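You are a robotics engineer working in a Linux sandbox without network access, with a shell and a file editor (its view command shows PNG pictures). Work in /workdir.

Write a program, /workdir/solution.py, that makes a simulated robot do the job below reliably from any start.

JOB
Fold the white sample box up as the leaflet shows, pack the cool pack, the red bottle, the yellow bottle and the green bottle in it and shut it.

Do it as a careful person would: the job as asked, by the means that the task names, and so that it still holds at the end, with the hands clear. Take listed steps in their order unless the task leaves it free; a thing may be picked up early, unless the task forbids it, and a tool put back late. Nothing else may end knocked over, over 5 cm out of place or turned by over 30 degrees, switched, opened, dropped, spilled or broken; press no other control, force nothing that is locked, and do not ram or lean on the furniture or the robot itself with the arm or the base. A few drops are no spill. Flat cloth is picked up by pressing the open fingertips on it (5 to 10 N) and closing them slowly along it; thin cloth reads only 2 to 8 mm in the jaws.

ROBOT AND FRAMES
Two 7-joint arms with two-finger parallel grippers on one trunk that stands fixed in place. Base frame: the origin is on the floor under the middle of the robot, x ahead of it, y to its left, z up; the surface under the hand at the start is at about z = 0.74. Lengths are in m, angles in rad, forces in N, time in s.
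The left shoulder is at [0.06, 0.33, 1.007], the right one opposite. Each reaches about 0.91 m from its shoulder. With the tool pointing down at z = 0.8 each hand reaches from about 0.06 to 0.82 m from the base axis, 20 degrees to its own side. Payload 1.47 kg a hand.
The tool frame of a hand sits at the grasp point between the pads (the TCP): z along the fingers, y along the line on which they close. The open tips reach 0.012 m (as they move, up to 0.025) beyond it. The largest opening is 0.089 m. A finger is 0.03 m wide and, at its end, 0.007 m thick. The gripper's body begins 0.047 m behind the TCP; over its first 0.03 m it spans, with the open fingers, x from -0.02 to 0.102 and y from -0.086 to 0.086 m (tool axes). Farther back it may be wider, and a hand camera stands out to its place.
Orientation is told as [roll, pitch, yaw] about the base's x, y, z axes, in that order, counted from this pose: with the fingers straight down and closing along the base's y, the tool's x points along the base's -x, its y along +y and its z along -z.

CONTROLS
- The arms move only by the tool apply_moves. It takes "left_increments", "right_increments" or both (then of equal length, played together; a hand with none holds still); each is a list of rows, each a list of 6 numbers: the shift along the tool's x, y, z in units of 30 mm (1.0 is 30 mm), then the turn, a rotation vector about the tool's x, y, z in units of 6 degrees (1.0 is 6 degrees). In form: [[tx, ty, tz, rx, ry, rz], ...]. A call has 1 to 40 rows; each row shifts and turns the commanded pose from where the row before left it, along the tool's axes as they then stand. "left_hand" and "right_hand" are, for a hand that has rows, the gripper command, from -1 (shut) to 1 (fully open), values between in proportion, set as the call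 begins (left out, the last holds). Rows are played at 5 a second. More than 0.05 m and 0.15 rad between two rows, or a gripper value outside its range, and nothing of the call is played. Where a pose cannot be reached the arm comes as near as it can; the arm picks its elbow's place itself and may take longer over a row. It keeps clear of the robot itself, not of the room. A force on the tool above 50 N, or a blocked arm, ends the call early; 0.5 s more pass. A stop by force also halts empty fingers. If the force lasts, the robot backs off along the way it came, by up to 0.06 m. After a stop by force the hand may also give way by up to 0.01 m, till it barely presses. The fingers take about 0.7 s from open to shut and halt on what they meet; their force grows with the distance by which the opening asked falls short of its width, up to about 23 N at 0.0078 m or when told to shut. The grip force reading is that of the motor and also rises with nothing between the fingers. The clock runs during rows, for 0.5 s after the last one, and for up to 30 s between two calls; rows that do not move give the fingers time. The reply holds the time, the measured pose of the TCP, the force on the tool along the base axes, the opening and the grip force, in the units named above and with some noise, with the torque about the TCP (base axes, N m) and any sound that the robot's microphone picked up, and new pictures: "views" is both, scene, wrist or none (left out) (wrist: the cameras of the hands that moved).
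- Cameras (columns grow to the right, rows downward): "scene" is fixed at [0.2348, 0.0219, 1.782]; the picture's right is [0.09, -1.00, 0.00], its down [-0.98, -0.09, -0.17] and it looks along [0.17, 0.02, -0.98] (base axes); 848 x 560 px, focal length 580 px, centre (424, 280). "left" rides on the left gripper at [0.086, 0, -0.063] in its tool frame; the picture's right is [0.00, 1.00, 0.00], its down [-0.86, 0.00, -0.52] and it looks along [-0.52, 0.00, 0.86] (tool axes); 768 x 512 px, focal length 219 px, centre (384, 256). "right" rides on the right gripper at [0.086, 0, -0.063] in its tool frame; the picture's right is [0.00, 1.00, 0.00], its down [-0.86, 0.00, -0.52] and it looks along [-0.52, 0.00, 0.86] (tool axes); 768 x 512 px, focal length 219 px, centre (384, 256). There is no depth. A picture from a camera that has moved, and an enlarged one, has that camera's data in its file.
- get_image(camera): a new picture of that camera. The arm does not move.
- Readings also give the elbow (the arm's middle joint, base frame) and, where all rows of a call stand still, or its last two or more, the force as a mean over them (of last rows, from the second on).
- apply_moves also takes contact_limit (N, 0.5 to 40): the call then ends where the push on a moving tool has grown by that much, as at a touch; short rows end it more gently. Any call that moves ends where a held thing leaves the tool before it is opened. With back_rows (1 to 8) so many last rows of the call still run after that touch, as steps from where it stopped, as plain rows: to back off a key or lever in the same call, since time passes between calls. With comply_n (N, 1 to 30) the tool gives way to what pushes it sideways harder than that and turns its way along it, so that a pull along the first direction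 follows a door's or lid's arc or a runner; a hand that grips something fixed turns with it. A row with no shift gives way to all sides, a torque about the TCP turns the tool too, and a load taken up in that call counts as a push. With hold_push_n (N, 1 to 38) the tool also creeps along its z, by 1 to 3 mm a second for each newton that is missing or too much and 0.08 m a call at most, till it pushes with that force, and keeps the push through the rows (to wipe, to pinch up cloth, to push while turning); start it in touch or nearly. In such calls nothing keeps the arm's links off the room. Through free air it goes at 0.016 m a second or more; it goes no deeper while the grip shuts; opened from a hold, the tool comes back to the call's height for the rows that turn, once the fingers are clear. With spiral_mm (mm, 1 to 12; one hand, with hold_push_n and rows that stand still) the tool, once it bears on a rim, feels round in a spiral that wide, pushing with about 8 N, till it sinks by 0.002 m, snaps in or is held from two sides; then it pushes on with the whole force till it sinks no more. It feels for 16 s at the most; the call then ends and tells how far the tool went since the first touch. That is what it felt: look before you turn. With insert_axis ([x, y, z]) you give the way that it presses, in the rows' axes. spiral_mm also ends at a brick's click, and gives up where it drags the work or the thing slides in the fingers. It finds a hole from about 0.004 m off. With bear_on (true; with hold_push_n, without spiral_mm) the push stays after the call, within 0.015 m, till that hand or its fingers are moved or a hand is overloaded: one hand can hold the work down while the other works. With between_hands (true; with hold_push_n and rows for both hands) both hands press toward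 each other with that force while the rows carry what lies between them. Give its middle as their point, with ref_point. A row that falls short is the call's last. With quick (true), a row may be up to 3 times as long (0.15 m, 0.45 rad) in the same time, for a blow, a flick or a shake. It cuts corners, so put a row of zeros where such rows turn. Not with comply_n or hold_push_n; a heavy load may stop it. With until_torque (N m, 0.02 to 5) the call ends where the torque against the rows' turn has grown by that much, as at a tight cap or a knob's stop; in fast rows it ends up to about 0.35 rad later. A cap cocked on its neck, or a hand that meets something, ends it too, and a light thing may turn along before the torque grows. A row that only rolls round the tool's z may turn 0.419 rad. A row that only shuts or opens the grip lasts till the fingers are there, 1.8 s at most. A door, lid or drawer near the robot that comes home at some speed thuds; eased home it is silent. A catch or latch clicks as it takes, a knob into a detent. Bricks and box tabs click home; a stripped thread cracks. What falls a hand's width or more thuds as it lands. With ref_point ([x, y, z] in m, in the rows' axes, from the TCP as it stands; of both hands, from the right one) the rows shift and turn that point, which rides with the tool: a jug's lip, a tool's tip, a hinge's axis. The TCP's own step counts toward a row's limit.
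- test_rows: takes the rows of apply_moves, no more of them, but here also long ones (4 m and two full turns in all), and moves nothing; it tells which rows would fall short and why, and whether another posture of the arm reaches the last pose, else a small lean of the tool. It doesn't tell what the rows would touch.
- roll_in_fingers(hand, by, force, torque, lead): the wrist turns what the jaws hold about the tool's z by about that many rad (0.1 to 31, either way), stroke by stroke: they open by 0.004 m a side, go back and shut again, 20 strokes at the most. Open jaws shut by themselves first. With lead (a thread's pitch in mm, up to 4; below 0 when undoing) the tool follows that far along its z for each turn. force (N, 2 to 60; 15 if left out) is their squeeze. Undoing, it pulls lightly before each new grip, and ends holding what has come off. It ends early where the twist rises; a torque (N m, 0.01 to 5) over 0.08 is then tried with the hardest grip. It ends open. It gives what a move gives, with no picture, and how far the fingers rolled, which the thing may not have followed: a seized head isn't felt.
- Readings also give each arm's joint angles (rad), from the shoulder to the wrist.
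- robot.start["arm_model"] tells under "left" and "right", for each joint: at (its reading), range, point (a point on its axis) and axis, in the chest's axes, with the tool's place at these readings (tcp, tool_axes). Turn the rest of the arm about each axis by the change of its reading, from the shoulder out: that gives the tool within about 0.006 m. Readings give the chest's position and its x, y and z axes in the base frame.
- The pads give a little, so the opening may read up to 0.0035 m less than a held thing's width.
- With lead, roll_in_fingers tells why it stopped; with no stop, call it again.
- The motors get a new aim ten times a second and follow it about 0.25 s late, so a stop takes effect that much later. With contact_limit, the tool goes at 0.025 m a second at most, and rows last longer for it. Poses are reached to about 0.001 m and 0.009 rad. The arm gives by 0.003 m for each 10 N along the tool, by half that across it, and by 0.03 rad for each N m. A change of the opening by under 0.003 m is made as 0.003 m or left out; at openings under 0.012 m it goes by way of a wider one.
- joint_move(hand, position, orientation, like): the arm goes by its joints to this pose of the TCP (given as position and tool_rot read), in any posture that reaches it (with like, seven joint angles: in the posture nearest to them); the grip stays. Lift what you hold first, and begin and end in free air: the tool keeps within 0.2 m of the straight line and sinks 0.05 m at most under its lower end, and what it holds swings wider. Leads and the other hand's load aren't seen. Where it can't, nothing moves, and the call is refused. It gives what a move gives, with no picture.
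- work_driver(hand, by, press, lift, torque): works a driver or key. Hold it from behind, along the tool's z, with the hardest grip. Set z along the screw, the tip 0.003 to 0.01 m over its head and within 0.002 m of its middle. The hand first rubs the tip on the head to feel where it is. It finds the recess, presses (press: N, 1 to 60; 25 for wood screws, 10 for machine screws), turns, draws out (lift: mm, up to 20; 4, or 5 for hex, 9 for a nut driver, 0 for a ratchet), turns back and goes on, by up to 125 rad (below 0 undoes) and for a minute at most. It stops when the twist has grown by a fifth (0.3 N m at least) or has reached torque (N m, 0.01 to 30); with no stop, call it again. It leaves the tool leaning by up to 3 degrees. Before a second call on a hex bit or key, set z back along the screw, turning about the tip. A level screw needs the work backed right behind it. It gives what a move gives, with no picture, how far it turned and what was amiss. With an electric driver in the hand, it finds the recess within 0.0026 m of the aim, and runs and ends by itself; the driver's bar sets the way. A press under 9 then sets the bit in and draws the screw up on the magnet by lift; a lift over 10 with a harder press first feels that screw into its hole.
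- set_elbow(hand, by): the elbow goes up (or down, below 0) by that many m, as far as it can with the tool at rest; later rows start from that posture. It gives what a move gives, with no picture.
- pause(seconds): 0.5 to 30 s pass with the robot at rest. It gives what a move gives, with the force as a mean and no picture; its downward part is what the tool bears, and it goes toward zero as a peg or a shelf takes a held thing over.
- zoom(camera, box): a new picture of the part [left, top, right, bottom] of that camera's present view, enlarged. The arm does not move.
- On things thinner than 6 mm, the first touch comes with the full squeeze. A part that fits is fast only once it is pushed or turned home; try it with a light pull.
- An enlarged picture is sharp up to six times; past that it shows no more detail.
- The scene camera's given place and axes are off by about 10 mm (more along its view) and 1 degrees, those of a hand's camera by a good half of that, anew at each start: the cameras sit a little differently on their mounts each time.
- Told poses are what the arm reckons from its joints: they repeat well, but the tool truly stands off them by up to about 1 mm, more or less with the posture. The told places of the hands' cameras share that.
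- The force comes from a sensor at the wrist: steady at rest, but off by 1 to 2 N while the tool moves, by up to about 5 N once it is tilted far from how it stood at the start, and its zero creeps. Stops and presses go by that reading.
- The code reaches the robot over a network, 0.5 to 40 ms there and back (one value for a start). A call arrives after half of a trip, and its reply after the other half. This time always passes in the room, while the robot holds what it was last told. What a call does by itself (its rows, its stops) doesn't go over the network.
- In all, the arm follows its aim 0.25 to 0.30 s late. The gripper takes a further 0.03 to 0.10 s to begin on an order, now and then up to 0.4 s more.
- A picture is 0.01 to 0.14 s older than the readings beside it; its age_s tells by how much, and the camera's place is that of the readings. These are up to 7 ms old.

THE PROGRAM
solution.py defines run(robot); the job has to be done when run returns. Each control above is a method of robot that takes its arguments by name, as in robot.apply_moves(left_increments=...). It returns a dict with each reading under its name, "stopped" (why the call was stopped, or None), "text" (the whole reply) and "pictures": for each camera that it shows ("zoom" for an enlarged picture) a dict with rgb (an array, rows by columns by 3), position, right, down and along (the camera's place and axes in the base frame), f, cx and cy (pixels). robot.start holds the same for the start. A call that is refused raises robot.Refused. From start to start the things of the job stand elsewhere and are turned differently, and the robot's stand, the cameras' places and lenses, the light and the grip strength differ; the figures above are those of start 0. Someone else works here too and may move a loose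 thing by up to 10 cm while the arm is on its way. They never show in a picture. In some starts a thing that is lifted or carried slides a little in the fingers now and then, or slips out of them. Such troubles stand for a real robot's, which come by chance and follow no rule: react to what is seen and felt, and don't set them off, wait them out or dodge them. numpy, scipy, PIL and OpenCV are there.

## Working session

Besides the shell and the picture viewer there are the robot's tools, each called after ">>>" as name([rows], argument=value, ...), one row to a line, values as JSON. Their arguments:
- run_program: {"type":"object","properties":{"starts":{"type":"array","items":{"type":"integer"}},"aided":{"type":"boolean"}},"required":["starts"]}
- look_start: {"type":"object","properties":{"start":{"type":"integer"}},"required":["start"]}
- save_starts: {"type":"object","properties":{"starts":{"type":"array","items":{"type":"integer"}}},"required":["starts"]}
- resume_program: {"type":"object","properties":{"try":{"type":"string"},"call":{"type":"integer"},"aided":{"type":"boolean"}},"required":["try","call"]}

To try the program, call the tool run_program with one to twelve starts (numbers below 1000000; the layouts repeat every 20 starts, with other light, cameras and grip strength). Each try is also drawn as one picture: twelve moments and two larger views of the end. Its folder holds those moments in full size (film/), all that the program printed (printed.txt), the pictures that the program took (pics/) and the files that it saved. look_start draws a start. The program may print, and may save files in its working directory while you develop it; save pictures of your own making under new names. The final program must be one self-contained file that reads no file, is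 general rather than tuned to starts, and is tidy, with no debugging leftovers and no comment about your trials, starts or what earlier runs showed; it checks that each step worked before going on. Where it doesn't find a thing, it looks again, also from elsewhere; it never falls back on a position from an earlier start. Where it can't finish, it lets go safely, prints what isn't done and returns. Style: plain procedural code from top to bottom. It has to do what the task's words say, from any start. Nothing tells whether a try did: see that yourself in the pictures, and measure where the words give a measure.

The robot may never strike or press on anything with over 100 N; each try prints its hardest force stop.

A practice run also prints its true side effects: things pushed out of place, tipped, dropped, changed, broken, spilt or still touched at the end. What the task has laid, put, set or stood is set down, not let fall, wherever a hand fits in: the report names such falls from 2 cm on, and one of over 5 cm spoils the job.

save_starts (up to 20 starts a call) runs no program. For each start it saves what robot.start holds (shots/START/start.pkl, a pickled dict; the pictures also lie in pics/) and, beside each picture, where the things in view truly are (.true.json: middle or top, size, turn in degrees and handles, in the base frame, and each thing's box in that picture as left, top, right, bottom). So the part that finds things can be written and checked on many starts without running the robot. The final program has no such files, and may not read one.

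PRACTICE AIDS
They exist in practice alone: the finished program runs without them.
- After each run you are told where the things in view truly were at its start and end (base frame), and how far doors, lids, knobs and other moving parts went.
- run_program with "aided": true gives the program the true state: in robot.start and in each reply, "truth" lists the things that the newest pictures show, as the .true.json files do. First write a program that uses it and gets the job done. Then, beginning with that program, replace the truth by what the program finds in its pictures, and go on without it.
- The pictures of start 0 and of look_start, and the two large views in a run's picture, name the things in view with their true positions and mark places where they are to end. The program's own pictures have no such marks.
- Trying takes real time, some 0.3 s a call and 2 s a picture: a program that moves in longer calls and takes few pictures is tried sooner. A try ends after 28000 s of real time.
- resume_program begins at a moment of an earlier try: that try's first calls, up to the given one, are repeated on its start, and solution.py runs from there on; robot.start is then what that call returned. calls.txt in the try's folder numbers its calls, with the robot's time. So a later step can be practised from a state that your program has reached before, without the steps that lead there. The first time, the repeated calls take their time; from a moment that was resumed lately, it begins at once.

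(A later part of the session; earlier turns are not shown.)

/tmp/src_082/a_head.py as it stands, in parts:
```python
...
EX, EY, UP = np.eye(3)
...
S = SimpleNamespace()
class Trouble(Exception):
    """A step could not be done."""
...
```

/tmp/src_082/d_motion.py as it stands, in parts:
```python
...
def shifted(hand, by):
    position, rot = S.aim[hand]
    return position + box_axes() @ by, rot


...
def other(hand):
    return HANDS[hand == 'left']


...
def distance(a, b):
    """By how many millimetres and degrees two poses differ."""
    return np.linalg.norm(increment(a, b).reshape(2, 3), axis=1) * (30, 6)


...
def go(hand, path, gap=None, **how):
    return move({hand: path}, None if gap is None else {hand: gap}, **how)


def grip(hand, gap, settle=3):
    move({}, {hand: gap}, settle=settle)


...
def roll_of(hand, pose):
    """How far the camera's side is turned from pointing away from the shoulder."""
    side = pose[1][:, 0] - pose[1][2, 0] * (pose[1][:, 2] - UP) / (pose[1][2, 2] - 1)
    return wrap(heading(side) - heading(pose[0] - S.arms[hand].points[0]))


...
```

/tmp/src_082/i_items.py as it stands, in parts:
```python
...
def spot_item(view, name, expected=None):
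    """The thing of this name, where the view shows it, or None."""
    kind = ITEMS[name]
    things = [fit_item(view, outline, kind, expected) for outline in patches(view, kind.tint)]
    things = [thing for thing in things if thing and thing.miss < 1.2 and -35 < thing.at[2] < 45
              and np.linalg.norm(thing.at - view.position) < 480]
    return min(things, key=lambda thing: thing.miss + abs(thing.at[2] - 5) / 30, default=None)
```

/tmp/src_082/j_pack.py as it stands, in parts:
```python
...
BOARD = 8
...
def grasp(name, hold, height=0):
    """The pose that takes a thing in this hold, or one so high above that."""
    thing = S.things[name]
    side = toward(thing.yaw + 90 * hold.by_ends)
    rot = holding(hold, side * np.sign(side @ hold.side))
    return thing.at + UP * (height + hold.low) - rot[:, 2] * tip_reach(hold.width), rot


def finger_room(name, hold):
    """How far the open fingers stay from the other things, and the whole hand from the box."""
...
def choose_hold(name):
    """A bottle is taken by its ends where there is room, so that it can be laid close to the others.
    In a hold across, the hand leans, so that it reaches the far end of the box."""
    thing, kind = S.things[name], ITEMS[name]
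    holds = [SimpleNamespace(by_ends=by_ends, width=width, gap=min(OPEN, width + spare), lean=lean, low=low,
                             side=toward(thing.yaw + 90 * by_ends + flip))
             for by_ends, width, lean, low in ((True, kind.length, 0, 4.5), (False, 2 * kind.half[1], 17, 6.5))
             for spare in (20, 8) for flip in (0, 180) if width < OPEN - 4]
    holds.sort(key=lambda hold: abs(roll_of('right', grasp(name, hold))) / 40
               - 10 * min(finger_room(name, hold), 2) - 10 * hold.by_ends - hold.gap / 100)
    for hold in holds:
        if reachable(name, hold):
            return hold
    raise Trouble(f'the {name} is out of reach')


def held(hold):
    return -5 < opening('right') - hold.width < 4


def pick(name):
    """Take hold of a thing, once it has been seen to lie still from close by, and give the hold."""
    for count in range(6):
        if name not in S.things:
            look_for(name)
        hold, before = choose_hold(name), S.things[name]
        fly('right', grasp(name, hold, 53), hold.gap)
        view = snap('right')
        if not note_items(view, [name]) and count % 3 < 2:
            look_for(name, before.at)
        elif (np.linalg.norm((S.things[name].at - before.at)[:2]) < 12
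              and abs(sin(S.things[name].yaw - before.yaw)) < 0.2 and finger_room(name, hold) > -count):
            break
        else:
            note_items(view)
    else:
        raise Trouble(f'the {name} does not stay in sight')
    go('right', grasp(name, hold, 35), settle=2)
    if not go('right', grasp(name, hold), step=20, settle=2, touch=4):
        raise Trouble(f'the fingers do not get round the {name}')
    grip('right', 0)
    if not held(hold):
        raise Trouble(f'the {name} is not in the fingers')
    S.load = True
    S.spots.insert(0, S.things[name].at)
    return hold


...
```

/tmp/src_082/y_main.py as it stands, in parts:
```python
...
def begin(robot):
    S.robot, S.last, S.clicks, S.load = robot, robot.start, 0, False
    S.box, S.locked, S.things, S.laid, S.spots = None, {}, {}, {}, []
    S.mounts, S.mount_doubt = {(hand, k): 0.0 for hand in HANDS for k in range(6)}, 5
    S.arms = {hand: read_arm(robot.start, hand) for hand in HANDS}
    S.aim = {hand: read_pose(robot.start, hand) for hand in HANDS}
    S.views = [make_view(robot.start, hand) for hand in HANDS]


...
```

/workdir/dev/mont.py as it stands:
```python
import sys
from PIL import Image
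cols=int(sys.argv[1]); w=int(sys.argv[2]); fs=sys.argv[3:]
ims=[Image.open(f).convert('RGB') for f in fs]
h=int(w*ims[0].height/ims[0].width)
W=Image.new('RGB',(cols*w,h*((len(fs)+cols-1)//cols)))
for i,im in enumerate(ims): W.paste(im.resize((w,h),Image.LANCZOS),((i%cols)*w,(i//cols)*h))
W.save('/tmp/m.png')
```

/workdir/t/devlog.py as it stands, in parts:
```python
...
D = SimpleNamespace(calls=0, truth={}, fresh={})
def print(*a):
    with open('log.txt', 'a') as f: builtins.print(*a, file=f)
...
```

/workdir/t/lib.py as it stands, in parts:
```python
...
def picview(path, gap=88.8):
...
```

```bash
cd /workdir; sed -n '355,452p' runs/084_start512/calls.txt | cut -c1-200; ls runs/084_start512/pics/*.png | tail -32 | xargs -n1 basename | tr '\n' ' '
```

```text
355 673.8 s apply_moves
356 677.5 s apply_moves
357 678.5 s joint_move
358 680.0 s apply_moves
359 680.1 s get_image
360 684.3 s apply_moves
361 685.1 s joint_move
362 686.7 s apply_moves
363 686.7 s get_image
364 688.2 s apply_moves
365 690.0 s apply_moves
366 691.5 s apply_moves
367 692.9 s apply_moves
368 695.0 s apply_moves
369 697.4 s apply_moves
370 697.4 s get_image
371 697.5 s get_image
372 699.5 s apply_moves
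373 700.2 s joint_move
374 701.2 s apply_moves
375 705.1 s apply_moves
376 706.1 s joint_move
377 707.6 s apply_moves
378 707.6 s get_image
379 711.8 s apply_moves
380 712.7 s joint_move
381 714.2 s apply_moves
382 714.2 s get_image
383 715.8 s apply_moves
384 717.6 s apply_moves
385 719.1 s apply_moves
386 720.5 s apply_moves
387 722.6 s apply_moves
388 724.9 s apply_moves
389 724.9 s get_image
390 725.0 s get_image
391 727.1 s apply_moves
392 727.9 s joint_move
393 728.9 s apply_moves
394 732.6 s apply_moves
395 733.5 s joint_move
396 735.1 s apply_moves
397 735.1 s get_image
398 739.3 s apply_moves
399 740.1 s joint_move
400 741.7 s apply_moves
401 741.7 s get_image
402 743.2 s apply_moves
403 744.9 s apply_moves
404 746.4 s apply_moves
405 747.8 s apply_moves
406 749.9 s apply_moves
407 752.3 s apply_moves
408 752.3 s get_image
409 752.4 s get_image
410 754.3 s apply_moves
411 755.1 s joint_move
412 756.0 s apply_moves
413 758.2 s apply_moves
414 759.0 s joint_move
415 760.5 s apply_moves
416 760.5 s get_image
417 763.0 s apply_moves
418 763.8 s joint_move
419 765.3 s apply_moves
420 765.3 s get_image
421 766.6 s apply_moves
422 768.4 s apply_moves
423 769.9 s apply_moves
424 771.2 s apply_moves
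425 773.5 s apply_moves
426 775.9 s apply_moves
427 775.9 s get_image
428 776.0 s get_image
429 778.0 s apply_moves
430 778.8 s joint_move
431 779.7 s apply_moves
432 783.5 s apply_moves
433 784.5 s joint_move
434 786.0 s apply_moves
435 786.0 s get_image
436 790.2 s apply_moves
437 791.1 s joint_move
438 792.7 s apply_moves
439 792.7 s get_image
440 794.2 s apply_moves
441 796.0 s apply_moves
442 797.5 s apply_moves
443 798.9 s apply_moves
444 801.0 s apply_moves
445 803.4 s apply_moves
446 803.4 s get_image
447 803.5 s get_image
448 805.6 s apply_moves
449 806.9 s apply_moves
450 808.5 s apply_moves
350_right.png 357_right.png 363_right.png 364_right.png 368_right.png 372_right.png 379_right.png 385_right.png 386_right.png 390_right.png 400_right.png 401_right.png 408_right.png 412_right.png 419_right.png 420_right.png 428_right.png 432_right.png 439_right.png 440_right.png 447_right.png 451_right.png 459_right.png 460_right.png 467_right.png 471_right.png 478_right.png 479_right.png 487_right.png 491_right.png 498_right.png 499_right.png 
```

View /workdir/runs/084_start512/film.png

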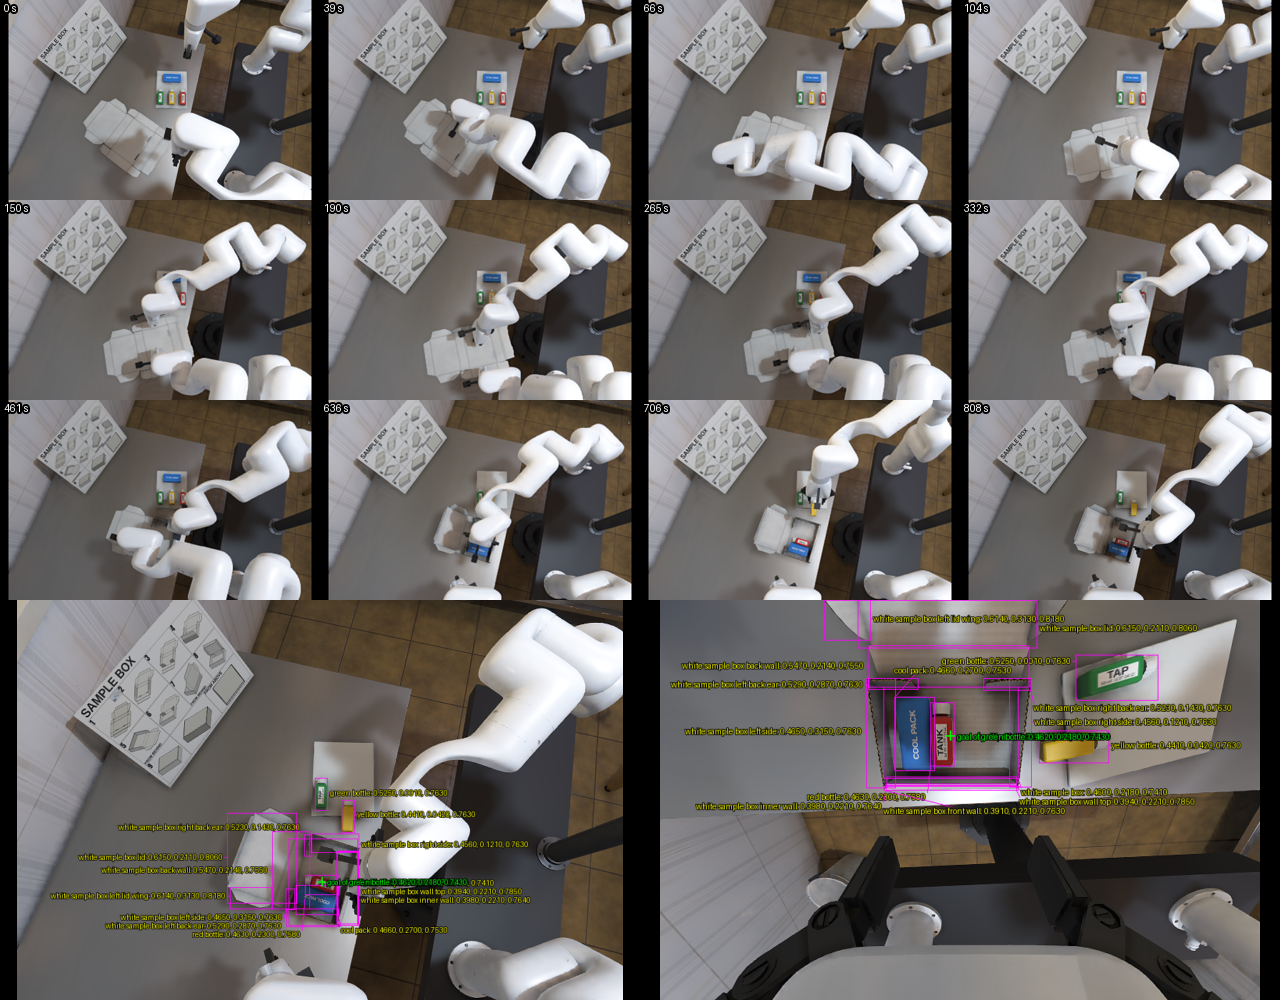

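```bash
cd /workdir && cat src/i_items.py; cat go.sh; ls t; cat t/nopeek.py; cat src/z_*.py 2>/dev/null | head -5
```

```text
# ---------------------------------------------------------------- finding what is to be packed

def make_item(tint, body, rounding, length):
    """A rounded block of this tint (logarithms of red, green and blue) with a cap that makes up its length."""
    return SimpleNamespace(tint=np.array(tint), half=np.array(body) / 2, rounding=rounding, length=length,
                           cap=(length - body[0]) / 2)


ITEMS = {'cool pack': make_item((-0.67, 0.08, 0.59), (99, 46.5, 19), 5.5, 99),
         'red bottle': make_item((0.68, -0.31, -0.37), (64.3, 30, 30), 5.3, 83),
         'yellow bottle': make_item((0.42, 0.29, -0.71), (64.3, 30, 30), 5.3, 83),
         'green bottle': make_item((-0.32, 0.38, -0.06), (64.3, 30, 30), 5.3, 83)}
AROUND = np.array([toward(angle)[:2] for angle in range(0, 360, 10)])


def patches(view, tint):
    """The outlines of a view's patches of this tint, drawn half way up their edges."""
    rgb = cv2.GaussianBlur(view.rgb.astype(np.float32), (0, 0), 0.6) + 8
    colour = np.log(rgb / np.median(rgb[view.clear > 0.5], 0))
    colour -= colour.mean(2, keepdims=True)
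    share = colour @ tint / (tint @ tint)
    amiss = np.linalg.norm(colour - share[..., None] * tint, axis=2) / np.linalg.norm(tint)
    contrast = np.exp(tint) - np.exp(tint).mean()
    for level in (0.5, 0.7):
        labels, _ = ndimage.label(ndimage.binary_opening((share > level) & (amiss < 0.3 * share + 0.08)))
        for index, window in enumerate(ndimage.find_objects(labels), 1):
            window = tuple(slice(max(0, part.start - 8), part.stop + 8) for part in window)
            core = labels[window] == index
            if not 40 < core.sum() < 40000:
                continue
            away = ndimage.distance_transform_edt(~core)
            strength = rgb[window] / np.median(rgb[window][(away > 3) & (away < 8)], 0) @ contrast
            excess = np.where(away < 3, strength - 0.5 * ndimage.maximum_filter(strength * core, 5), -1)
            fine = cv2.resize(excess, None, fx=3, fy=3) > 0
            fine &= cv2.resize(away, None, fx=3, fy=3) < 2.4
            if fine.any():
                corners = cv2.convexHull(np.argwhere(fine)[:, ::-1].astype(np.float32))[:, 0]
                yield (corners + 0.5) / 3 + (window[1].start, window[0].start)


def fit_item(view, outline, kind, expected, foot=5):
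    """The place of a thing of this kind whose coloured body has this outline in the view."""
    eye, rot = camera(view)
    reach = AROUND @ (outline - view.centre).T
    usable = sample(view.clear, outline[reach.argmax(1)]) > 0.5
    planes = unit(np.c_[AROUND, -reach.max(1) / view.f][usable]) @ rot.T
    flat = on_plane(view, outline, foot + kind.half[2])[:, :2].astype(np.float32)
    middle, sides, yaw = cv2.minAreaRect(flat)
    if usable.mean() < 0.6 or not 1.3 < max(sides) / kind.half[0] < 3.6 or not 1.2 < min(sides) / kind.half[1] < 5:
        return None

    def misses(place):
        local = planes @ turn(UP, place[3])
        centre = planes @ (place[:3] + UP * kind.half[2] - eye)
        body = centre - kind.cap * local[:, 0] + abs(local) @ (kind.half - kind.rounding) + kind.rounding
        neck = centre + local[:, 0] * (kind.half[0] - kind.cap + 5) + 9 * np.hypot(*local[:, 1:].T)
        most = np.maximum(body, neck) if kind.cap else body
        return np.r_[np.maximum(body, 0) + np.minimum(most, 0), (place[2] - foot) * pixel / 4]

    pixel = np.linalg.norm(vec(*middle, foot) - eye) / view.f
    yaw += 90 * (sides[0] < sides[1])
    fits = [least_squares(misses, [*(middle + kind.cap * toward(way)[:2]), foot, way], loss='soft_l1', f_scale=pixel)
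            for way in (yaw, yaw + 180)]
    things = [SimpleNamespace(at=fit.x[:3], yaw=wrap(fit.x[3]), miss=abs(fit.fun).mean() / max(pixel, 1.2))
              for fit in fits]
    return max(things, key=lambda thing: cap_evidence(view, kind, thing) - 0.02 * thing.miss + agrees(thing, expected))


def agrees(thing, expected):
    return bool(expected) and np.linalg.norm((thing.at - expected.at)[:2]) < 12 and cos(thing.yaw - expected.yaw) > 0


def cap_evidence(view, kind, thing):
    """How strongly the place of a bottle's cap is lined along the bottle."""
    grid = np.mgrid[32:41:1.0, -15:15.1:1.0].reshape(2, -1).T
    top = np.c_[grid, 15 + np.sqrt(np.maximum(0, 121 - grid[:, 1] ** 2))]
    light = sample(view.light.min(2), project(view, thing.at + top @ turn(UP, thing.yaw).T)).reshape(9, -1)
    return bool(kind.cap) * np.median(abs(np.diff(light, axis=1)).mean(1))


def spot_item(view, name, expected=None):
    """The thing of this name, where the view shows it, or None."""
    kind = ITEMS[name]
    things = [fit_item(view, outline, kind, expected) for outline in patches(view, kind.tint)]
    things = [thing for thing in things if thing and thing.miss < 1.2 and -35 < thing.at[2] < 45
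              and np.linalg.norm(thing.at - view.position) < 480]
    return min(things, key=lambda thing: thing.miss + abs(thing.at[2] - 5) / 30, default=None)
#!/bin/bash
# go.sh [from] [upto]
cd /workdir; f=${1:+\'$1\'}; u=${2:+\'$2\'}; [ "$1" = "-" ] && f=
printf "\ndef run(robot):\n    stages(robot, STEPS, ${f:-None}, ${u:-None})\n" > /tmp/run.py
./mk.sh t/steps.py $EXTRA /tmp/run.py
devlog.py
dist.py
ed.py
lib.py
nopeek.py
plan.py
r1.py
r2.py
show.py
steps.py
t1.py
t2.py
t3.py
t4.py
t5.py
t6.py
t7.py
t8.py
x.py
D.peek = ()
```

```bash
cd /workdir && cat t/lib.py | head -80; cat > /tmp/f.py <<'P'
exec(open('solution.py').read()); exec(open('t/lib.py').read())
import glob
P
python3 dev/mont.py 3 520 runs/084_start512/pics/{386,390,400,401,408,412,420,428,432}_right.png
```

```text
import glob, json, pickle, time, numpy as np
from PIL import Image
exec(''.join(open(f).read() for f in sorted(glob.glob('/workdir/src/[a-y]_*.py'))))
np.set_printoptions(precision=2, suppress=True, linewidth=170)
def reset():
    S.table = 740.0; S.mounts = {(h, k): 0.0 for h in HANDS for k in range(6)}; S.mount_doubt = 5
reset()
def truth(n):
    T = {}
    for c in ('scene', 'left', 'right'):
        for t in json.load(open(f'/workdir/shots/{n}/pics/000_{c}.true.json'))['things']: T[t['name']] = t
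    return T
def start(n): return pickle.load(open(f'/workdir/shots/{n}/start.pkl', 'rb'))
def draw(view, box, name, k=2, crop=True):
    im = cv2.resize(view.rgb, None, fx=k, fy=k, interpolation=cv2.INTER_CUBIC)
    m = cv2.resize(view.clear, None, fx=k, fy=k) < 0.5
    im[m] = im[m]*[0.6, 0.6, 0.6]+[60, 0, 60]
    mounts = box if ('left', 0) in box else None
    idx, found, across, w = match_edges(view, box, mounts, 2)
    px = project(view, placed_rims(box)[0][idx], mounts)
    for p, f, a, s in zip(px, found, across, w):
        ok = s > 0.3 and abs((p-f) @ a) < 1
        cv2.circle(im, tuple(int(v) for v in ((p*k-0.5)*16).round()), 18, (0, 200, 0) if ok else (255, 0, 0), -1, cv2.LINE_AA, 4)
    if crop and len(px):
        c = (px.min(0)+px.max(0))/2*k; r = max((px.max(0)-px.min(0))*[1, 1.5])*k/2+30
        Image.fromarray(im).crop((c[0]-r, c[1]-r/1.5, c[0]+r, c[1]+r/1.5)).save(name)
    else: Image.fromarray(im).save(name)
_d = open('/workdir/t/devlog.py').read()
exec(_d[_d.index("TN = {"):_d.index("def report")])
def rec(run, n):
    """view(s) saved at call n of a run"""
    d = pickle.load(open(f'{run}/v{n:03d}.pkl', 'rb')); out = {}
    if run not in rec.idx: rec.idx[run] = {(tuple(np.round(j['position'], 4)), round(j['age_s'], 3), round(j['f'])): f for f in glob.glob(run+'/pics/*.json') if 'true' not in f for j in [json.load(open(f))]}
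    for k, p in d['pics'].items():
        if k == 'scene': continue
        f = rec.idx[run].get((tuple(np.round(p['position'], 4)), round(p['age_s'], 3), round(p['f'])))
        if f is None: f = min(rec.idx[run].items(), key=lambda kv: np.linalg.norm(np.array(kv[0][0])-p['position'])+abs(kv[0][1]-p['age_s'])*1e-2+abs(kv[0][2]-p['f']))[1]
        p['rgb'] = np.array(Image.open(f[:-4]+'png').convert('RGB'))
        v = make_view({**d['reply'], 'pictures': {k: p}}, k); v.d = d; v.n = n; v.file = f[:-4]+'png'
        v.T = {t['name'].replace('white sample ', ''): t for t in d['reply'].get('truth') or []}; v.true = true_box(v.T); out[k] = v
    return list(out.values())
rec.idx = {}
def recs(run): return [v for f in sorted(glob.glob(run+'/v*.pkl')) for v in rec(run, int(f.split('/v')[-1][:-4]))]
def err(b, t): return np.r_[vec(b['x']-t['x'], b['y']-t['y'], 0) @ turn(UP, t['yaw'])[:, :2], wrap(b['yaw']-t['yaw'])]

def picview(path, gap=88.8):
    j = json.load(open(path[:-3]+'json')); hand = 'left' if 'left' in path else 'right'
    A = np.stack([j['right'], j['down'], j['along']], 1)
    C = np.array([[0, 1, 0], [-0.857, 0, -0.515], [-0.515, 0, 0.857]]).T
    rot = Rotation.from_matrix(A @ C.T).as_matrix()
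    pos = np.array(j['position']) - rot @ CAMERA / 1000
    r = {h+'_position': [0, 2, 2] for h in HANDS}; r.update({h+'_tool_rot': [0, 0, 0] for h in HANDS}); r.update({h+'_finger_gap': gap/1000 for h in HANDS})
    r[hand+'_position'] = pos; r[hand+'_tool_rot'] = Rotation.from_matrix(rot @ TOOL_DOWN).as_euler('xyz')
    j['rgb'] = np.array(Image.open(path).convert('RGB')); r['pictures'] = {hand: j}
    return make_view(r, hand)
```

View /tmp/m.png

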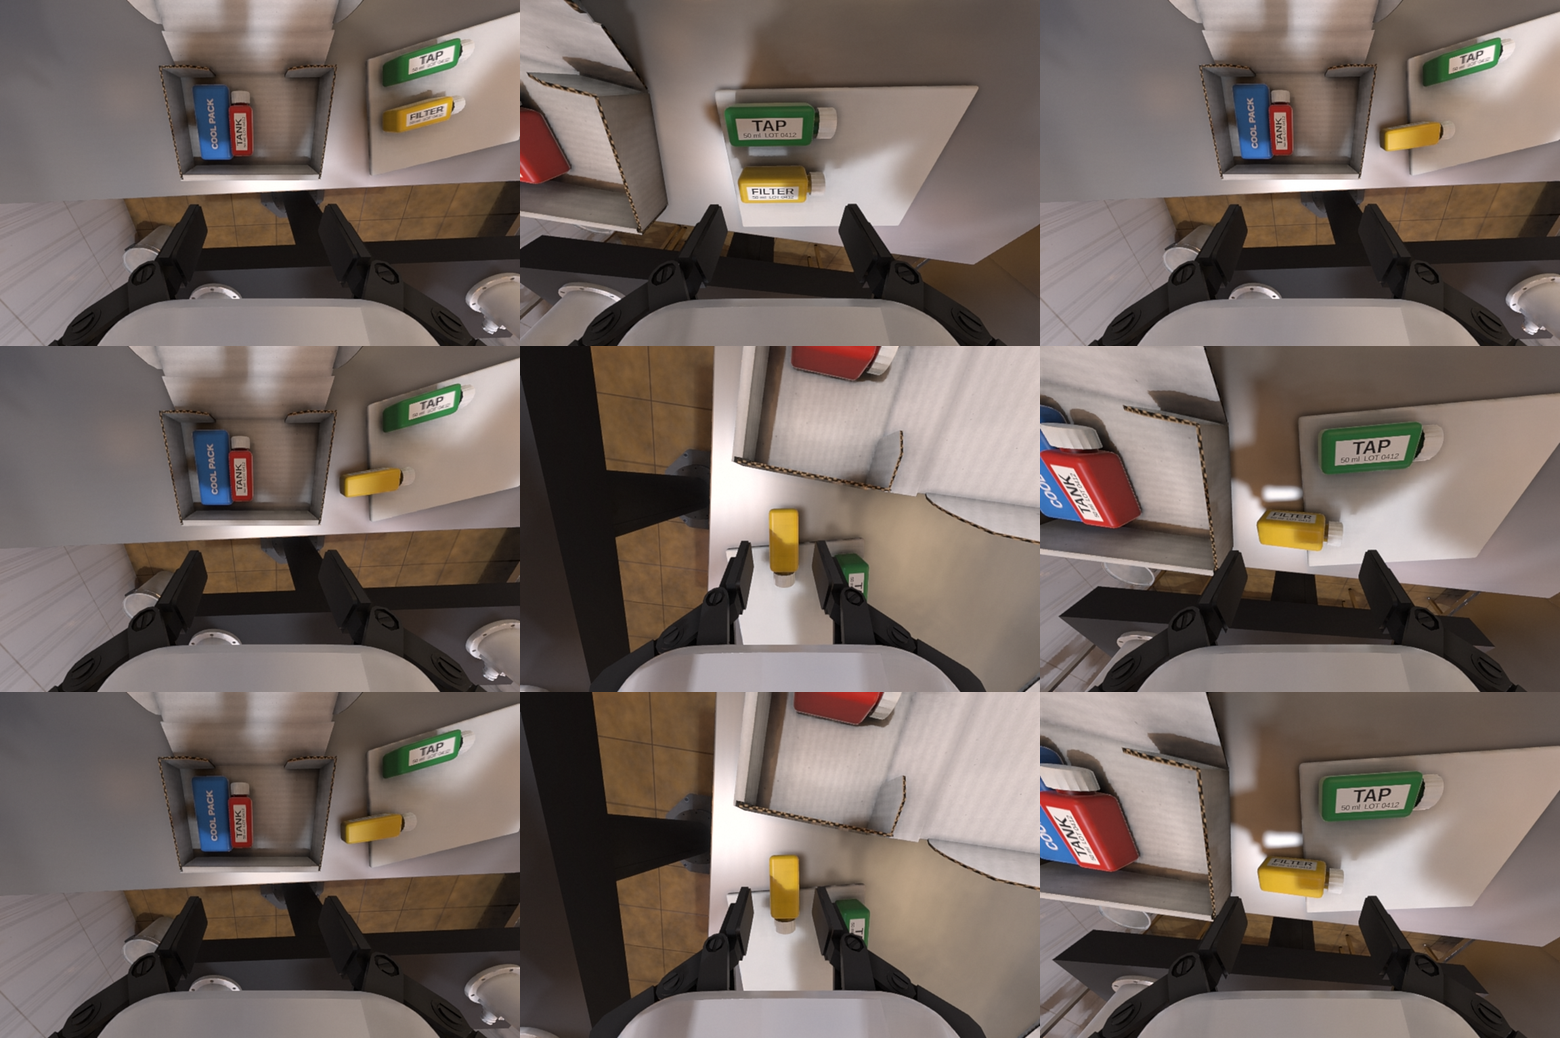

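```bash
cd /workdir && cat > /tmp/f.py <<'P'
exec(open('t/lib.py').read())
for n,gap in ((386,88.8),(390,88.8),(401,88.8),(408,50),(412,88.8),(420,88.8),(428,50),(432,88.8),(447,50),(451,88.8),(467,50),(471,88.8),(487,50),(491,88.8)):
    v=picview(f'runs/084_start512/pics/{n}_right.png',gap)
    out=[]
    for name in ('yellow bottle','green bottle'):
        t=spot_item(v,name)
        out.append(None if not t else (t.at.round(1),round(t.yaw,1),round(t.miss,2)))
    print(n,'tcp',v.position.round(1),out)
P
python3 /tmp/f.py; cat t/steps.py | head -70; cat t/devlog.py | head -120
```

```text
386 tcp [467.5 204.1 233.5] [(array([466.5, -13.6,   4.5]), np.float64(-77.4), np.float64(0.16)), (array([528.2, -11. ,  -5.4]), np.float64(-77.8), np.float64(0.31))]
390 tcp [551.    5.5 143.8] [(array([466.6, -16. ,   5.8]), np.float64(-76.6), np.float64(0.11)), (array([519.2,  15.7,   4.6]), np.float64(103.0), np.float64(0.29))]
401 tcp [466.6 203.6 233.8] [(array([438.9,  62.3,   5.7]), np.float64(95.1), np.float64(0.51)), (array([525.3,  -1.3,   2.8]), np.float64(-76.8), np.float64(0.18))]
408 tcp [428.7 112.5 169.6] [(array([443.2,  43.5,   3.5]), np.float64(-80.8), np.float64(0.27)), None]
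412 tcp [526.1  56.8 143.9] [(array([439.2,  40.3,   3.6]), np.float64(-88.2), np.float64(0.3)), (array([523.6,  -2.8,   3.1]), np.float64(-76.0), np.float64(0.22))]
420 tcp [467.7 204.  232.9] [(array([435.8,  54. ,  -0.4]), np.float64(98.7), np.float64(0.39)), (array([525.1,  -1.7,   2.6]), np.float64(-76.7), np.float64(0.2))]
428 tcp [427.8 111.8 169.2] [(array([443.3,  42. ,   4.7]), np.float64(-79.8), np.float64(0.32)), None]
432 tcp [526.7  57.7 143.1] [(array([439. ,  38.5,   3.3]), np.float64(-87.8), np.float64(0.33)), (array([523.6,  -2.6,   3.2]), np.float64(-75.7), np.float64(0.22))]
447 tcp [428.2 111.  169.1] [(array([443.6,  41.4,   3.7]), np.float64(-79.6), np.float64(0.24)), None]
451 tcp [525.9  57.4 144. ] [(array([438.9,  38.4,   3.6]), np.float64(-87.3), np.float64(0.32)), (array([523.4,  -2.5,   3.5]), np.float64(-75.9), np.float64(0.22))]
467 tcp [522.   68.5 144.1] [None, (array([523.6,  -3.9,   1.9]), np.float64(-75.7), np.float64(0.29))]
471 tcp [525.9  46.9 144. ] [(array([438.9,  38.2,   2.9]), np.float64(-87.3), np.float64(0.38)), (array([523.6,  -1.3,   4.7]), np.float64(-76.5), np.float64(0.14))]
487 tcp [427.1 111.1 169.8] [(array([444. ,  41.2,   4.1]), np.float64(-78.4), np.float64(0.25)), None]
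491 tcp [526.6  58.2 143.3] [(array([439.5,  37.8,   3.5]), np.float64(-86.2), np.float64(0.37)), (array([523.7,  -2.6,   3.4]), np.float64(-75.9), np.float64(0.22))]

STEPS = [('laid', lay_out), ('sides', fold_sides), ('fears', fold_front_ears), ('front', fold_front), ('ears', fold_back_ears), ('wings', fold_lid), ('packed', pack), ('shut', shut)]
D.peek = HANDS; D.show = ['back', 'lid', 'left wing', 'right wing', 'flap', 'left back ear', 'right back ear']
_work, _let_go = work, let_go
def work(step, look, done, tries=4):
    def done2():
        ok = done()
        if not ok: report('NOT DONE')
        return ok
    return _work(step, look, done2, tries)
def let_go():
    import sys
    print('[%d] TROUBLE' % D.calls, sys.exc_info()[1]); _let_go()
_look_in = look_in
def look_in(name): _look_in(name); report_item(name)
_look_at_lid = look_at_lid
def look_at_lid():
    t0 = _time.process_time(); _look_at_lid(); report('LID %.0fs m%.0f' % (_time.process_time()-t0, S.box['merit']))

# ================= dev only
import pickle, builtins, time as _time, traceback
np.set_printoptions(precision=1, suppress=True, linewidth=170)
D = SimpleNamespace(calls=0, truth={}, fresh={})
def print(*a):
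    with open('log.txt', 'a') as f: builtins.print(*a, file=f)
class Proxy:
    def __init__(s, robot):
        s.r = robot; s.start = robot.start; s.Refused = robot.Refused; s.note(robot.start, 'start')
    def note(s, r, name):
        D.fresh = {t['name'].replace('white sample ', ''): t for t in r.get('truth') or []} if r.get('pictures') else D.fresh
        if r.get('pictures'):
            D.truth.update(D.fresh)
            pickle.dump(dict(reply={k: v for k, v in {**getattr(S, 'last', {}), **r}.items() if k != 'pictures'}, pics={k: {a: b for a, b in p.items() if a != 'rgb'} for k, p in r['pictures'].items()},
                             box=getattr(S, 'box', None), mounts=getattr(S, 'mounts', None), table=getattr(S, 'table', 740.)), open('v%03d.pkl' % D.calls, 'wb'))
        if r.get('stopped'): print('   [%d] STOP' % D.calls, r['stopped'][:90])
        if r.get('heard'): print('   [%d] HEARD' % D.calls, r['heard'])
    def __getattr__(s, name):
        def call(**kw):
            r = getattr(s.r, name)(**kw); D.calls += 1; s.note(r, name); trace(name, kw, r); return r
        return call
TN = {'front': 'front wall', 'top': 'wall top', 'inner': 'inner wall', 'back': 'back wall', 'lid': 'lid', 'flap': 'lid flap', 'left wing': 'left lid wing', 'right wing': 'right lid wing'}
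PIV = {'box left side': (-96.5, 0), 'box right side': (96.5, 0), 'box front wall': (0, -69), 'box back wall': (0, 69)}
def true_box(T):
    if 'box' not in T: return None
    b = T['box']; A = [(0, 0)]; B = [b['centre'][:2]]; y = b['yaw']
    for k, v in PIV.items():
        if k in T: A.append(v); B.append(T[k]['pivot'][:2])
    A = np.array(A, float); B = 1000*np.array(B)
    if len(A) > 3:
        H = (A-A.mean(0)).T @ (B-B.mean(0)); y += np.clip(wrap(np.degrees(np.arctan2(H[0, 1]-H[1, 0], H[0, 0]+H[1, 1]))-y), -0.5, 0.5)*0.7
    c = (B - A @ turn(UP, y)[:2, :2].T).mean(0)
    out = dict(x=c[0], y=c[1], yaw=y)
    for k in PANELS:
        if 'box '+TN.get(k, k) in T and 'now' in T['box '+TN.get(k, k)]: out[k] = T['box '+TN.get(k, k)]['now']
    return out
def short(k): return ''.join(w[0] for w in k.split()) if ' ' in k else k
def report(tag=''):
    b = getattr(S, 'box', None); t = true_box(D.fresh); s = '[%d] t%.0f %s' % (D.calls, S.last['time'], tag)
    if b:
        s += ' box %.0f %.0f %.1f seen %.2f' % (b['x'], b['y'], b['yaw'], b.get('seen', 0))
        if t: s += ' err %s %.1f' % (vec(b['x']-t['x'], b['y']-t['y'], 0) @ box_axes()[:, :2], wrap(b['yaw']-t['yaw']))
        s += ' ' + ' '.join('%s %.0f/%s' % (short(k), b.get(k, 0), '%.0f' % t[k] if t and k in t else '?') for k in PANELS if abs(b.get(k, 0)) > 2 or (t and abs(t.get(k, 0)) > 2))
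    print(s)
def save(name):
    st = {k: v for k, v in vars(S).items() if k not in ('robot', 'views')}
    st['last'] = {k: v for k, v in S.last.items() if k != 'pictures'}
    pickle.dump((st, D.calls), open('S_%s.pkl' % name, 'wb'))
def load(robot, path):
    st, D.calls = pickle.load(open(path, 'rb')); S.locked, S.load, S.things, S.laid = {}, False, {}, {}; vars(S).update(st); S.robot = Proxy(robot); S.views = []

def stages(robot, steps, frm=None, upto=None):
    """frm: 'runs/046_start6:cal'"""
    names = [n for n, _ in steps]
    if frm:
        d, n = frm.split(':'); load(robot, '/workdir/runs/%s/S_%s.pkl' % (d, n)); steps = steps[names.index(n)+1:]
    else: begin(Proxy(robot))
    try:
        for n, f in steps:
            f(); report(n); save(n)
            if n == upto: break
    except Exception:
        print(traceback.format_exc()[-700:]); builtins.print('FAILED in', n, D.calls, traceback.format_exc().splitlines()[-1]); snap('left'); snap('right'); report('failed')

def trace(name, kw, r):
    import sys
    fr = sys._getframe(2); st = []
    while fr and len(st) < 3:
        if fr.f_code.co_name not in ('move', 'go', 'grip', 'snap', '<listcomp>', '<lambda>', 'stages', 'run', 'work'): st.append('%s:%d' % (fr.f_code.co_name, fr.f_lineno))
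        fr = fr.f_back
        if fr and fr.f_code.co_name == 'stages': break
    s = '%d %s' % (D.calls, '<'.join(st))
    if 'time' in r:
        keep = S.last; S.last = r
        if getattr(S, 'box', None):
            for h in HANDS:
                if h+'_increments' in kw or kw.get('hand') == h or max(map(abs, r[h+'_force'])) > 3:
                    s += ' | %s%s tip%s F%s g%.1f' % (h[0].upper(), len(kw.get(h+'_increments', [])), fingertips(h), force(h), opening(h))
        S.last = keep
        if r.get('stopped'): s += ' STOP'
        extra = [l for l in r.get('text', '').splitlines() if 'short' in l or 'reach' in l]
        if extra: s += ' SHORT %s %s %s' % (extra, np.round(r['left_joint angles'], 2).tolist(), np.round(r['right_joint angles'], 2).tolist())
    elif r.get('truth') and getattr(S, 'box', None):
        t = true_box(D.fresh)
        if t: s += ' %s true %s %.1f ' % (kw.get('camera'), vec(t['x']-S.box['x'], t['y']-S.box['y'], 0) @ box_axes()[:, :2], wrap(t['yaw']-S.box['yaw'])) + ' '.join('%s %.0f' % (short(k), t[k]) for k in PANELS if abs(t.get(k, 0)) > 2)
    open('trace.txt', 'a').write(s+'\n')

def peek(tag='', cams=('scene',)):
    if not D.peek: return
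    T = {}
    for c in cams: S.robot.get_image(camera=c); T.update(D.fresh)
    t = true_box(T) or {}
    print(tag, ' '.join('%s%s F%s' % (h[0].upper(), fingertips(h), force(h)) for h in HANDS if h in D.peek),
          vec(t['x']-S.box['x'], t['y']-S.box['y'], 0) @ box_axes()[:, :2] if t else '', ' '.join('%s %.0f' % (short(k), T['box '+TN.get(k, k)]['now']) for k in D.show if 'box '+TN.get(k, k) in T))
D.peek = ('right',); D.show = list(PANELS)[1:]

def report_item(name):
    th = S.things[name]; t = D.fresh.get(name); s = '[%d] %s at %s %.0f miss %.2f' % (D.calls, name, on_tray(th.at), wrap(th.yaw-S.box['yaw']), getattr(th, 'miss', -1))
    if t: s += ' true %s %.0f tilt %s' % (on_tray(1000*np.array(t['centre'])-UP*740), wrap(t['yaw']-S.box['yaw']), t['tilt'])
    print(s)

def arm_gap(r):
    P = {}
    for h in HANDS:
        p, rot, pts, _ = arm_at(h, r[h+'_joint angles']); P[h] = []
        for nm, a, b in (('up', pts[0], pts[3]), ('fore', pts[3], pts[5]), ('wrist', pts[5], pts[6]), ('flange', pts[6], p-rot[:, 2]*120)):
            P[h] += [(nm, a+(b-a)*t) for t in np.linspace(0, 1, 12)]
    A, B = (np.array([q for _, q in P[h]]) for h in HANDS); d = np.linalg.norm(A[:, None]-B[None], axis=2); i, j = np.unravel_index(d.argmin(), d.shape)
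    return '%.0f %s/%s' % (d[i, j], P['left'][i][0], P['right'][j][0])
```

```bash
cd /workdir && python3 - <<'P'
import re
p='src/j_pack.py'; s=open(p).read()
s=s.replace('''    """A bottle is taken by its ends where there is room, so that it can be laid close to the others.
    In a hold across, the hand leans, so that it reaches the far end of the box."""''','''    """A bottle is taken by its ends where there is room, so that it can be laid close to the others.
    In a hold across, the hand leans, so that it reaches the far end of the box. A kind of hold that
    has just failed gives way to the other."""''')
s=s.replace('''    holds.sort(key=lambda hold: abs(roll_of('right', grasp(name, hold))) / 40
               - 10 * min(finger_room(name, hold), 2) - 10 * hold.by_ends - hold.gap / 100)''','''    holds.sort(key=lambda hold: abs(roll_of('right', grasp(name, hold))) / 40 + 30 * (hold.by_ends is S.failed_hold)
               - 10 * min(finger_room(name, hold), 2) - 10 * hold.by_ends - hold.gap / 100)''')
s=s.replace('''    go('right', grasp(name, hold, 35), settle=2)
    if not go('right', grasp(name, hold), step=20, settle=2, touch=4):
        raise Trouble(f'the fingers do not get round the {name}')
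    grip('right', 0)
    if not held(hold):
        raise Trouble(f'the {name} is not in the fingers')
    S.load = True
''','''    S.failed_hold = hold.by_ends
    go('right', grasp(name, hold, 35), settle=2)
    if not go('right', grasp(name, hold), step=20, settle=2, touch=4):
        if distance(S.aim['right'], grasp(name, hold))[0] > BOARD:
            raise Trouble(f'the fingers do not get round the {name}')
        go('right', shifted('right', 3 * UP))
    grip('right', 0)
    if not held(hold):
        raise Trouble(f'the {name} is not in the fingers')
    S.load, S.failed_hold = True, None
''')
open(p,'w').write(s)
p='src/y_main.py'; s=open(p).read()
s=s.replace("S.box, S.locked, S.things, S.laid, S.spots = None, {}, {}, {}, []","S.box, S.locked, S.things, S.laid, S.spots, S.failed_hold = None, {}, {}, {}, [], None")
open(p,'w').write(s)
P
sed -i 's/S.locked, S.load, S.things, S.laid = {}, False, {}, {};/S.locked, S.load, S.things, S.laid, S.failed_hold = {}, False, {}, {}, None;/' t/devlog.py
cat >> t/steps.py <<'P'
_choose_hold = choose_hold
def choose_hold(name):
    h = _choose_hold(name); t = D.fresh.get(name)
    print('   [%d] hold' % D.calls, name, 'ends' if h.by_ends else 'across', 'gap %.0f room %.1f' % (h.gap, finger_room(name, h)), S.things[name].at, round(S.things[name].yaw), (t['centre'], t['yaw'], t['tilt']) if t else '')
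    return h
P
EXTRA=t/nopeek.py ./go.sh -; diff /tmp/src_082/j_pack.py src/j_pack.py
```

```text
2033 solution.py
75c75,76
<     In a hold across, the hand leans, so that it reaches the far end of the box."""
---
>     In a hold across, the hand leans, so that it reaches the far end of the box. A kind of hold that
>     has just failed gives way to the other."""
81c82
<     holds.sort(key=lambda hold: abs(roll_of('right', grasp(name, hold))) / 40
---
>     holds.sort(key=lambda hold: abs(roll_of('right', grasp(name, hold))) / 40 + 30 * (hold.by_ends is S.failed_hold)
109a111
>     S.failed_hold = hold.by_ends
112c114,116
<         raise Trouble(f'the fingers do not get round the {name}')
---
>         if distance(S.aim['right'], grasp(name, hold))[0] > BOARD:
>             raise Trouble(f'the fingers do not get round the {name}')
>         go('right', shifted('right', 3 * UP))
116c120
<     S.load = True
---
>     S.load, S.failed_hold = True, None
```

>>> run_program(starts=[512], aided=true)

```text
start 512: the program ran to its end; ended at 882 s after 454 calls; force stops 0; side effects: none; picture: runs/085_start512/film.png
truly, at the start (base frame, m): white sample box middle [0.602, 0.259, 0.741], turned -110.0 degrees; cool pack middle [0.492, -0.123, 0.758], turned -77.0 degrees; white sample box inside top [0.604, 0.259, 0.743], turned -110.0 degrees; red bottle middle [0.408, -0.026, 0.763], turned -77.0 degrees; yellow bottle middle [0.467, -0.013, 0.763], turned -77.0 degrees; green bottle middle [0.525, 0.001, 0.763], turned -77.0 degrees; white sample board middle [0.479, -0.065, 0.744], turned -77.0 degrees; white sample box inner wall middle [0.471, 0.308, 0.741], turned to 0.0 degrees (shut 90.0, open 0.0); white sample box right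 front ear middle [0.474, 0.181, 0.741], turned to -0.0 degrees (shut 90.0, open 0.0); white sample box wall top middle [0.494, 0.299, 0.741], turned to -0.0 degrees (shut 90.0, open 0.0); white sample box front wall middle [0.517, 0.291, 0.741], turned to -0.0 degrees (shut 90.0, open 0.0); white sample box right side middle [0.561, 0.148, 0.741], turned to 0.0 degrees (shut 90.0, open 0.0); white sample box left front ear middle [0.556, 0.402, 0.741], turned to -0.0 degrees (shut 90.0, open 0.0); white sample box left side middle [0.643, 0.37, 0.741], turned to 0.0 degrees (shut 90.0, open 0.0); white sample box right back ear middle [0.646, 0.117, 0.741], turned to 0.0 degrees (shut 90.0, open 0.0); white sample box back wall middle [0.687, 0.228, 0.741], turned to -0.0 degrees (shut 90.0, open 0.0)
truly, at the end (base frame, m): white sample box inside top [0.456, 0.222, 0.743], turned -93.0 degrees; white sample box wall top middle [0.388, 0.226, 0.785], turned to 87.7 degrees (shut 90.0, open 0.0); white sample box lid middle [0.461, 0.222, 0.785], turned to 92.9 degrees (shut 90.0, open 0.0); white sample box lid flap middle [0.396, 0.225, 0.768], turned to 86.5 degrees (shut 90.0, open 0.0); white sample box inner wall middle [0.392, 0.226, 0.764], turned to 91.3 degrees (shut 90.0, open 0.0); white sample box front wall middle [0.385, 0.226, 0.763], turned to 89.3 degrees (shut 90.0, open 0.0); white sample box right lid wing middle [0.453, 0.129, 0.769], turned to 87.3 degrees (shut 90.0, open 0.0); white sample box right side middle [0.449, 0.125, 0.763], turned to 89.2 degrees (shut 90.0, open 0.0); white sample box left lid wing middle [0.464, 0.314, 0.769], turned to 87.3 degrees (shut 90.0, open 0.0); white sample box left side middle [0.46, 0.319, 0.763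], turned to 89.1 degrees (shut 90.0, open 0.0); white sample box back wall middle [0.524, 0.218, 0.763], turned to 87.0 degrees (shut 90.0, open 0.0); white sample box left back ear middle [0.524, 0.291, 0.763], turned to 89.3 degrees (shut 90.0, open 0.0); white sample board middle [0.479, -0.065, 0.744], turned -77.0 degrees
truly, parts that move: white sample box inner wall turns from 90 (shut) to 0 (open) degrees: 0 at the start, 0 to 109.5 on the way, 91.3 at the end; white sample box right front ear turns from 90 (shut) to 0 (open) degrees: -0 at the start, -8 to 167.2 on the way, 89.5 at the end; white sample box wall top turns from 90 (shut) to 0 (open) degrees: -0 at the start, -0 to 97.5 on the way, 87.7 at the end; white sample box front wall turns from 90 (shut) to 0 (open) degrees: -0 at the start, -0 to 91.7 on the way, 89.3 at the end; white sample box right side turns from 90 (shut) to 0 (open) degrees: 0 at the start, 0 to 138.7 on the way, 89.2 at the end; white sample box left front ear turns from 90 (shut) to 0 (open) degrees: -0 at the start, -17.4 to 169.6 on the way, 89.5 at the end; white sample box left side turns from 90 (shut) to 0 (open) degrees: 0 at the start, 0 to 142.9 on the way, 89.1 at the end; white sample box right back ear turns from 90 (shut) to 0 (open) degrees: 0 at the start, -8 to 172 on the way, 90.4 at the end
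```

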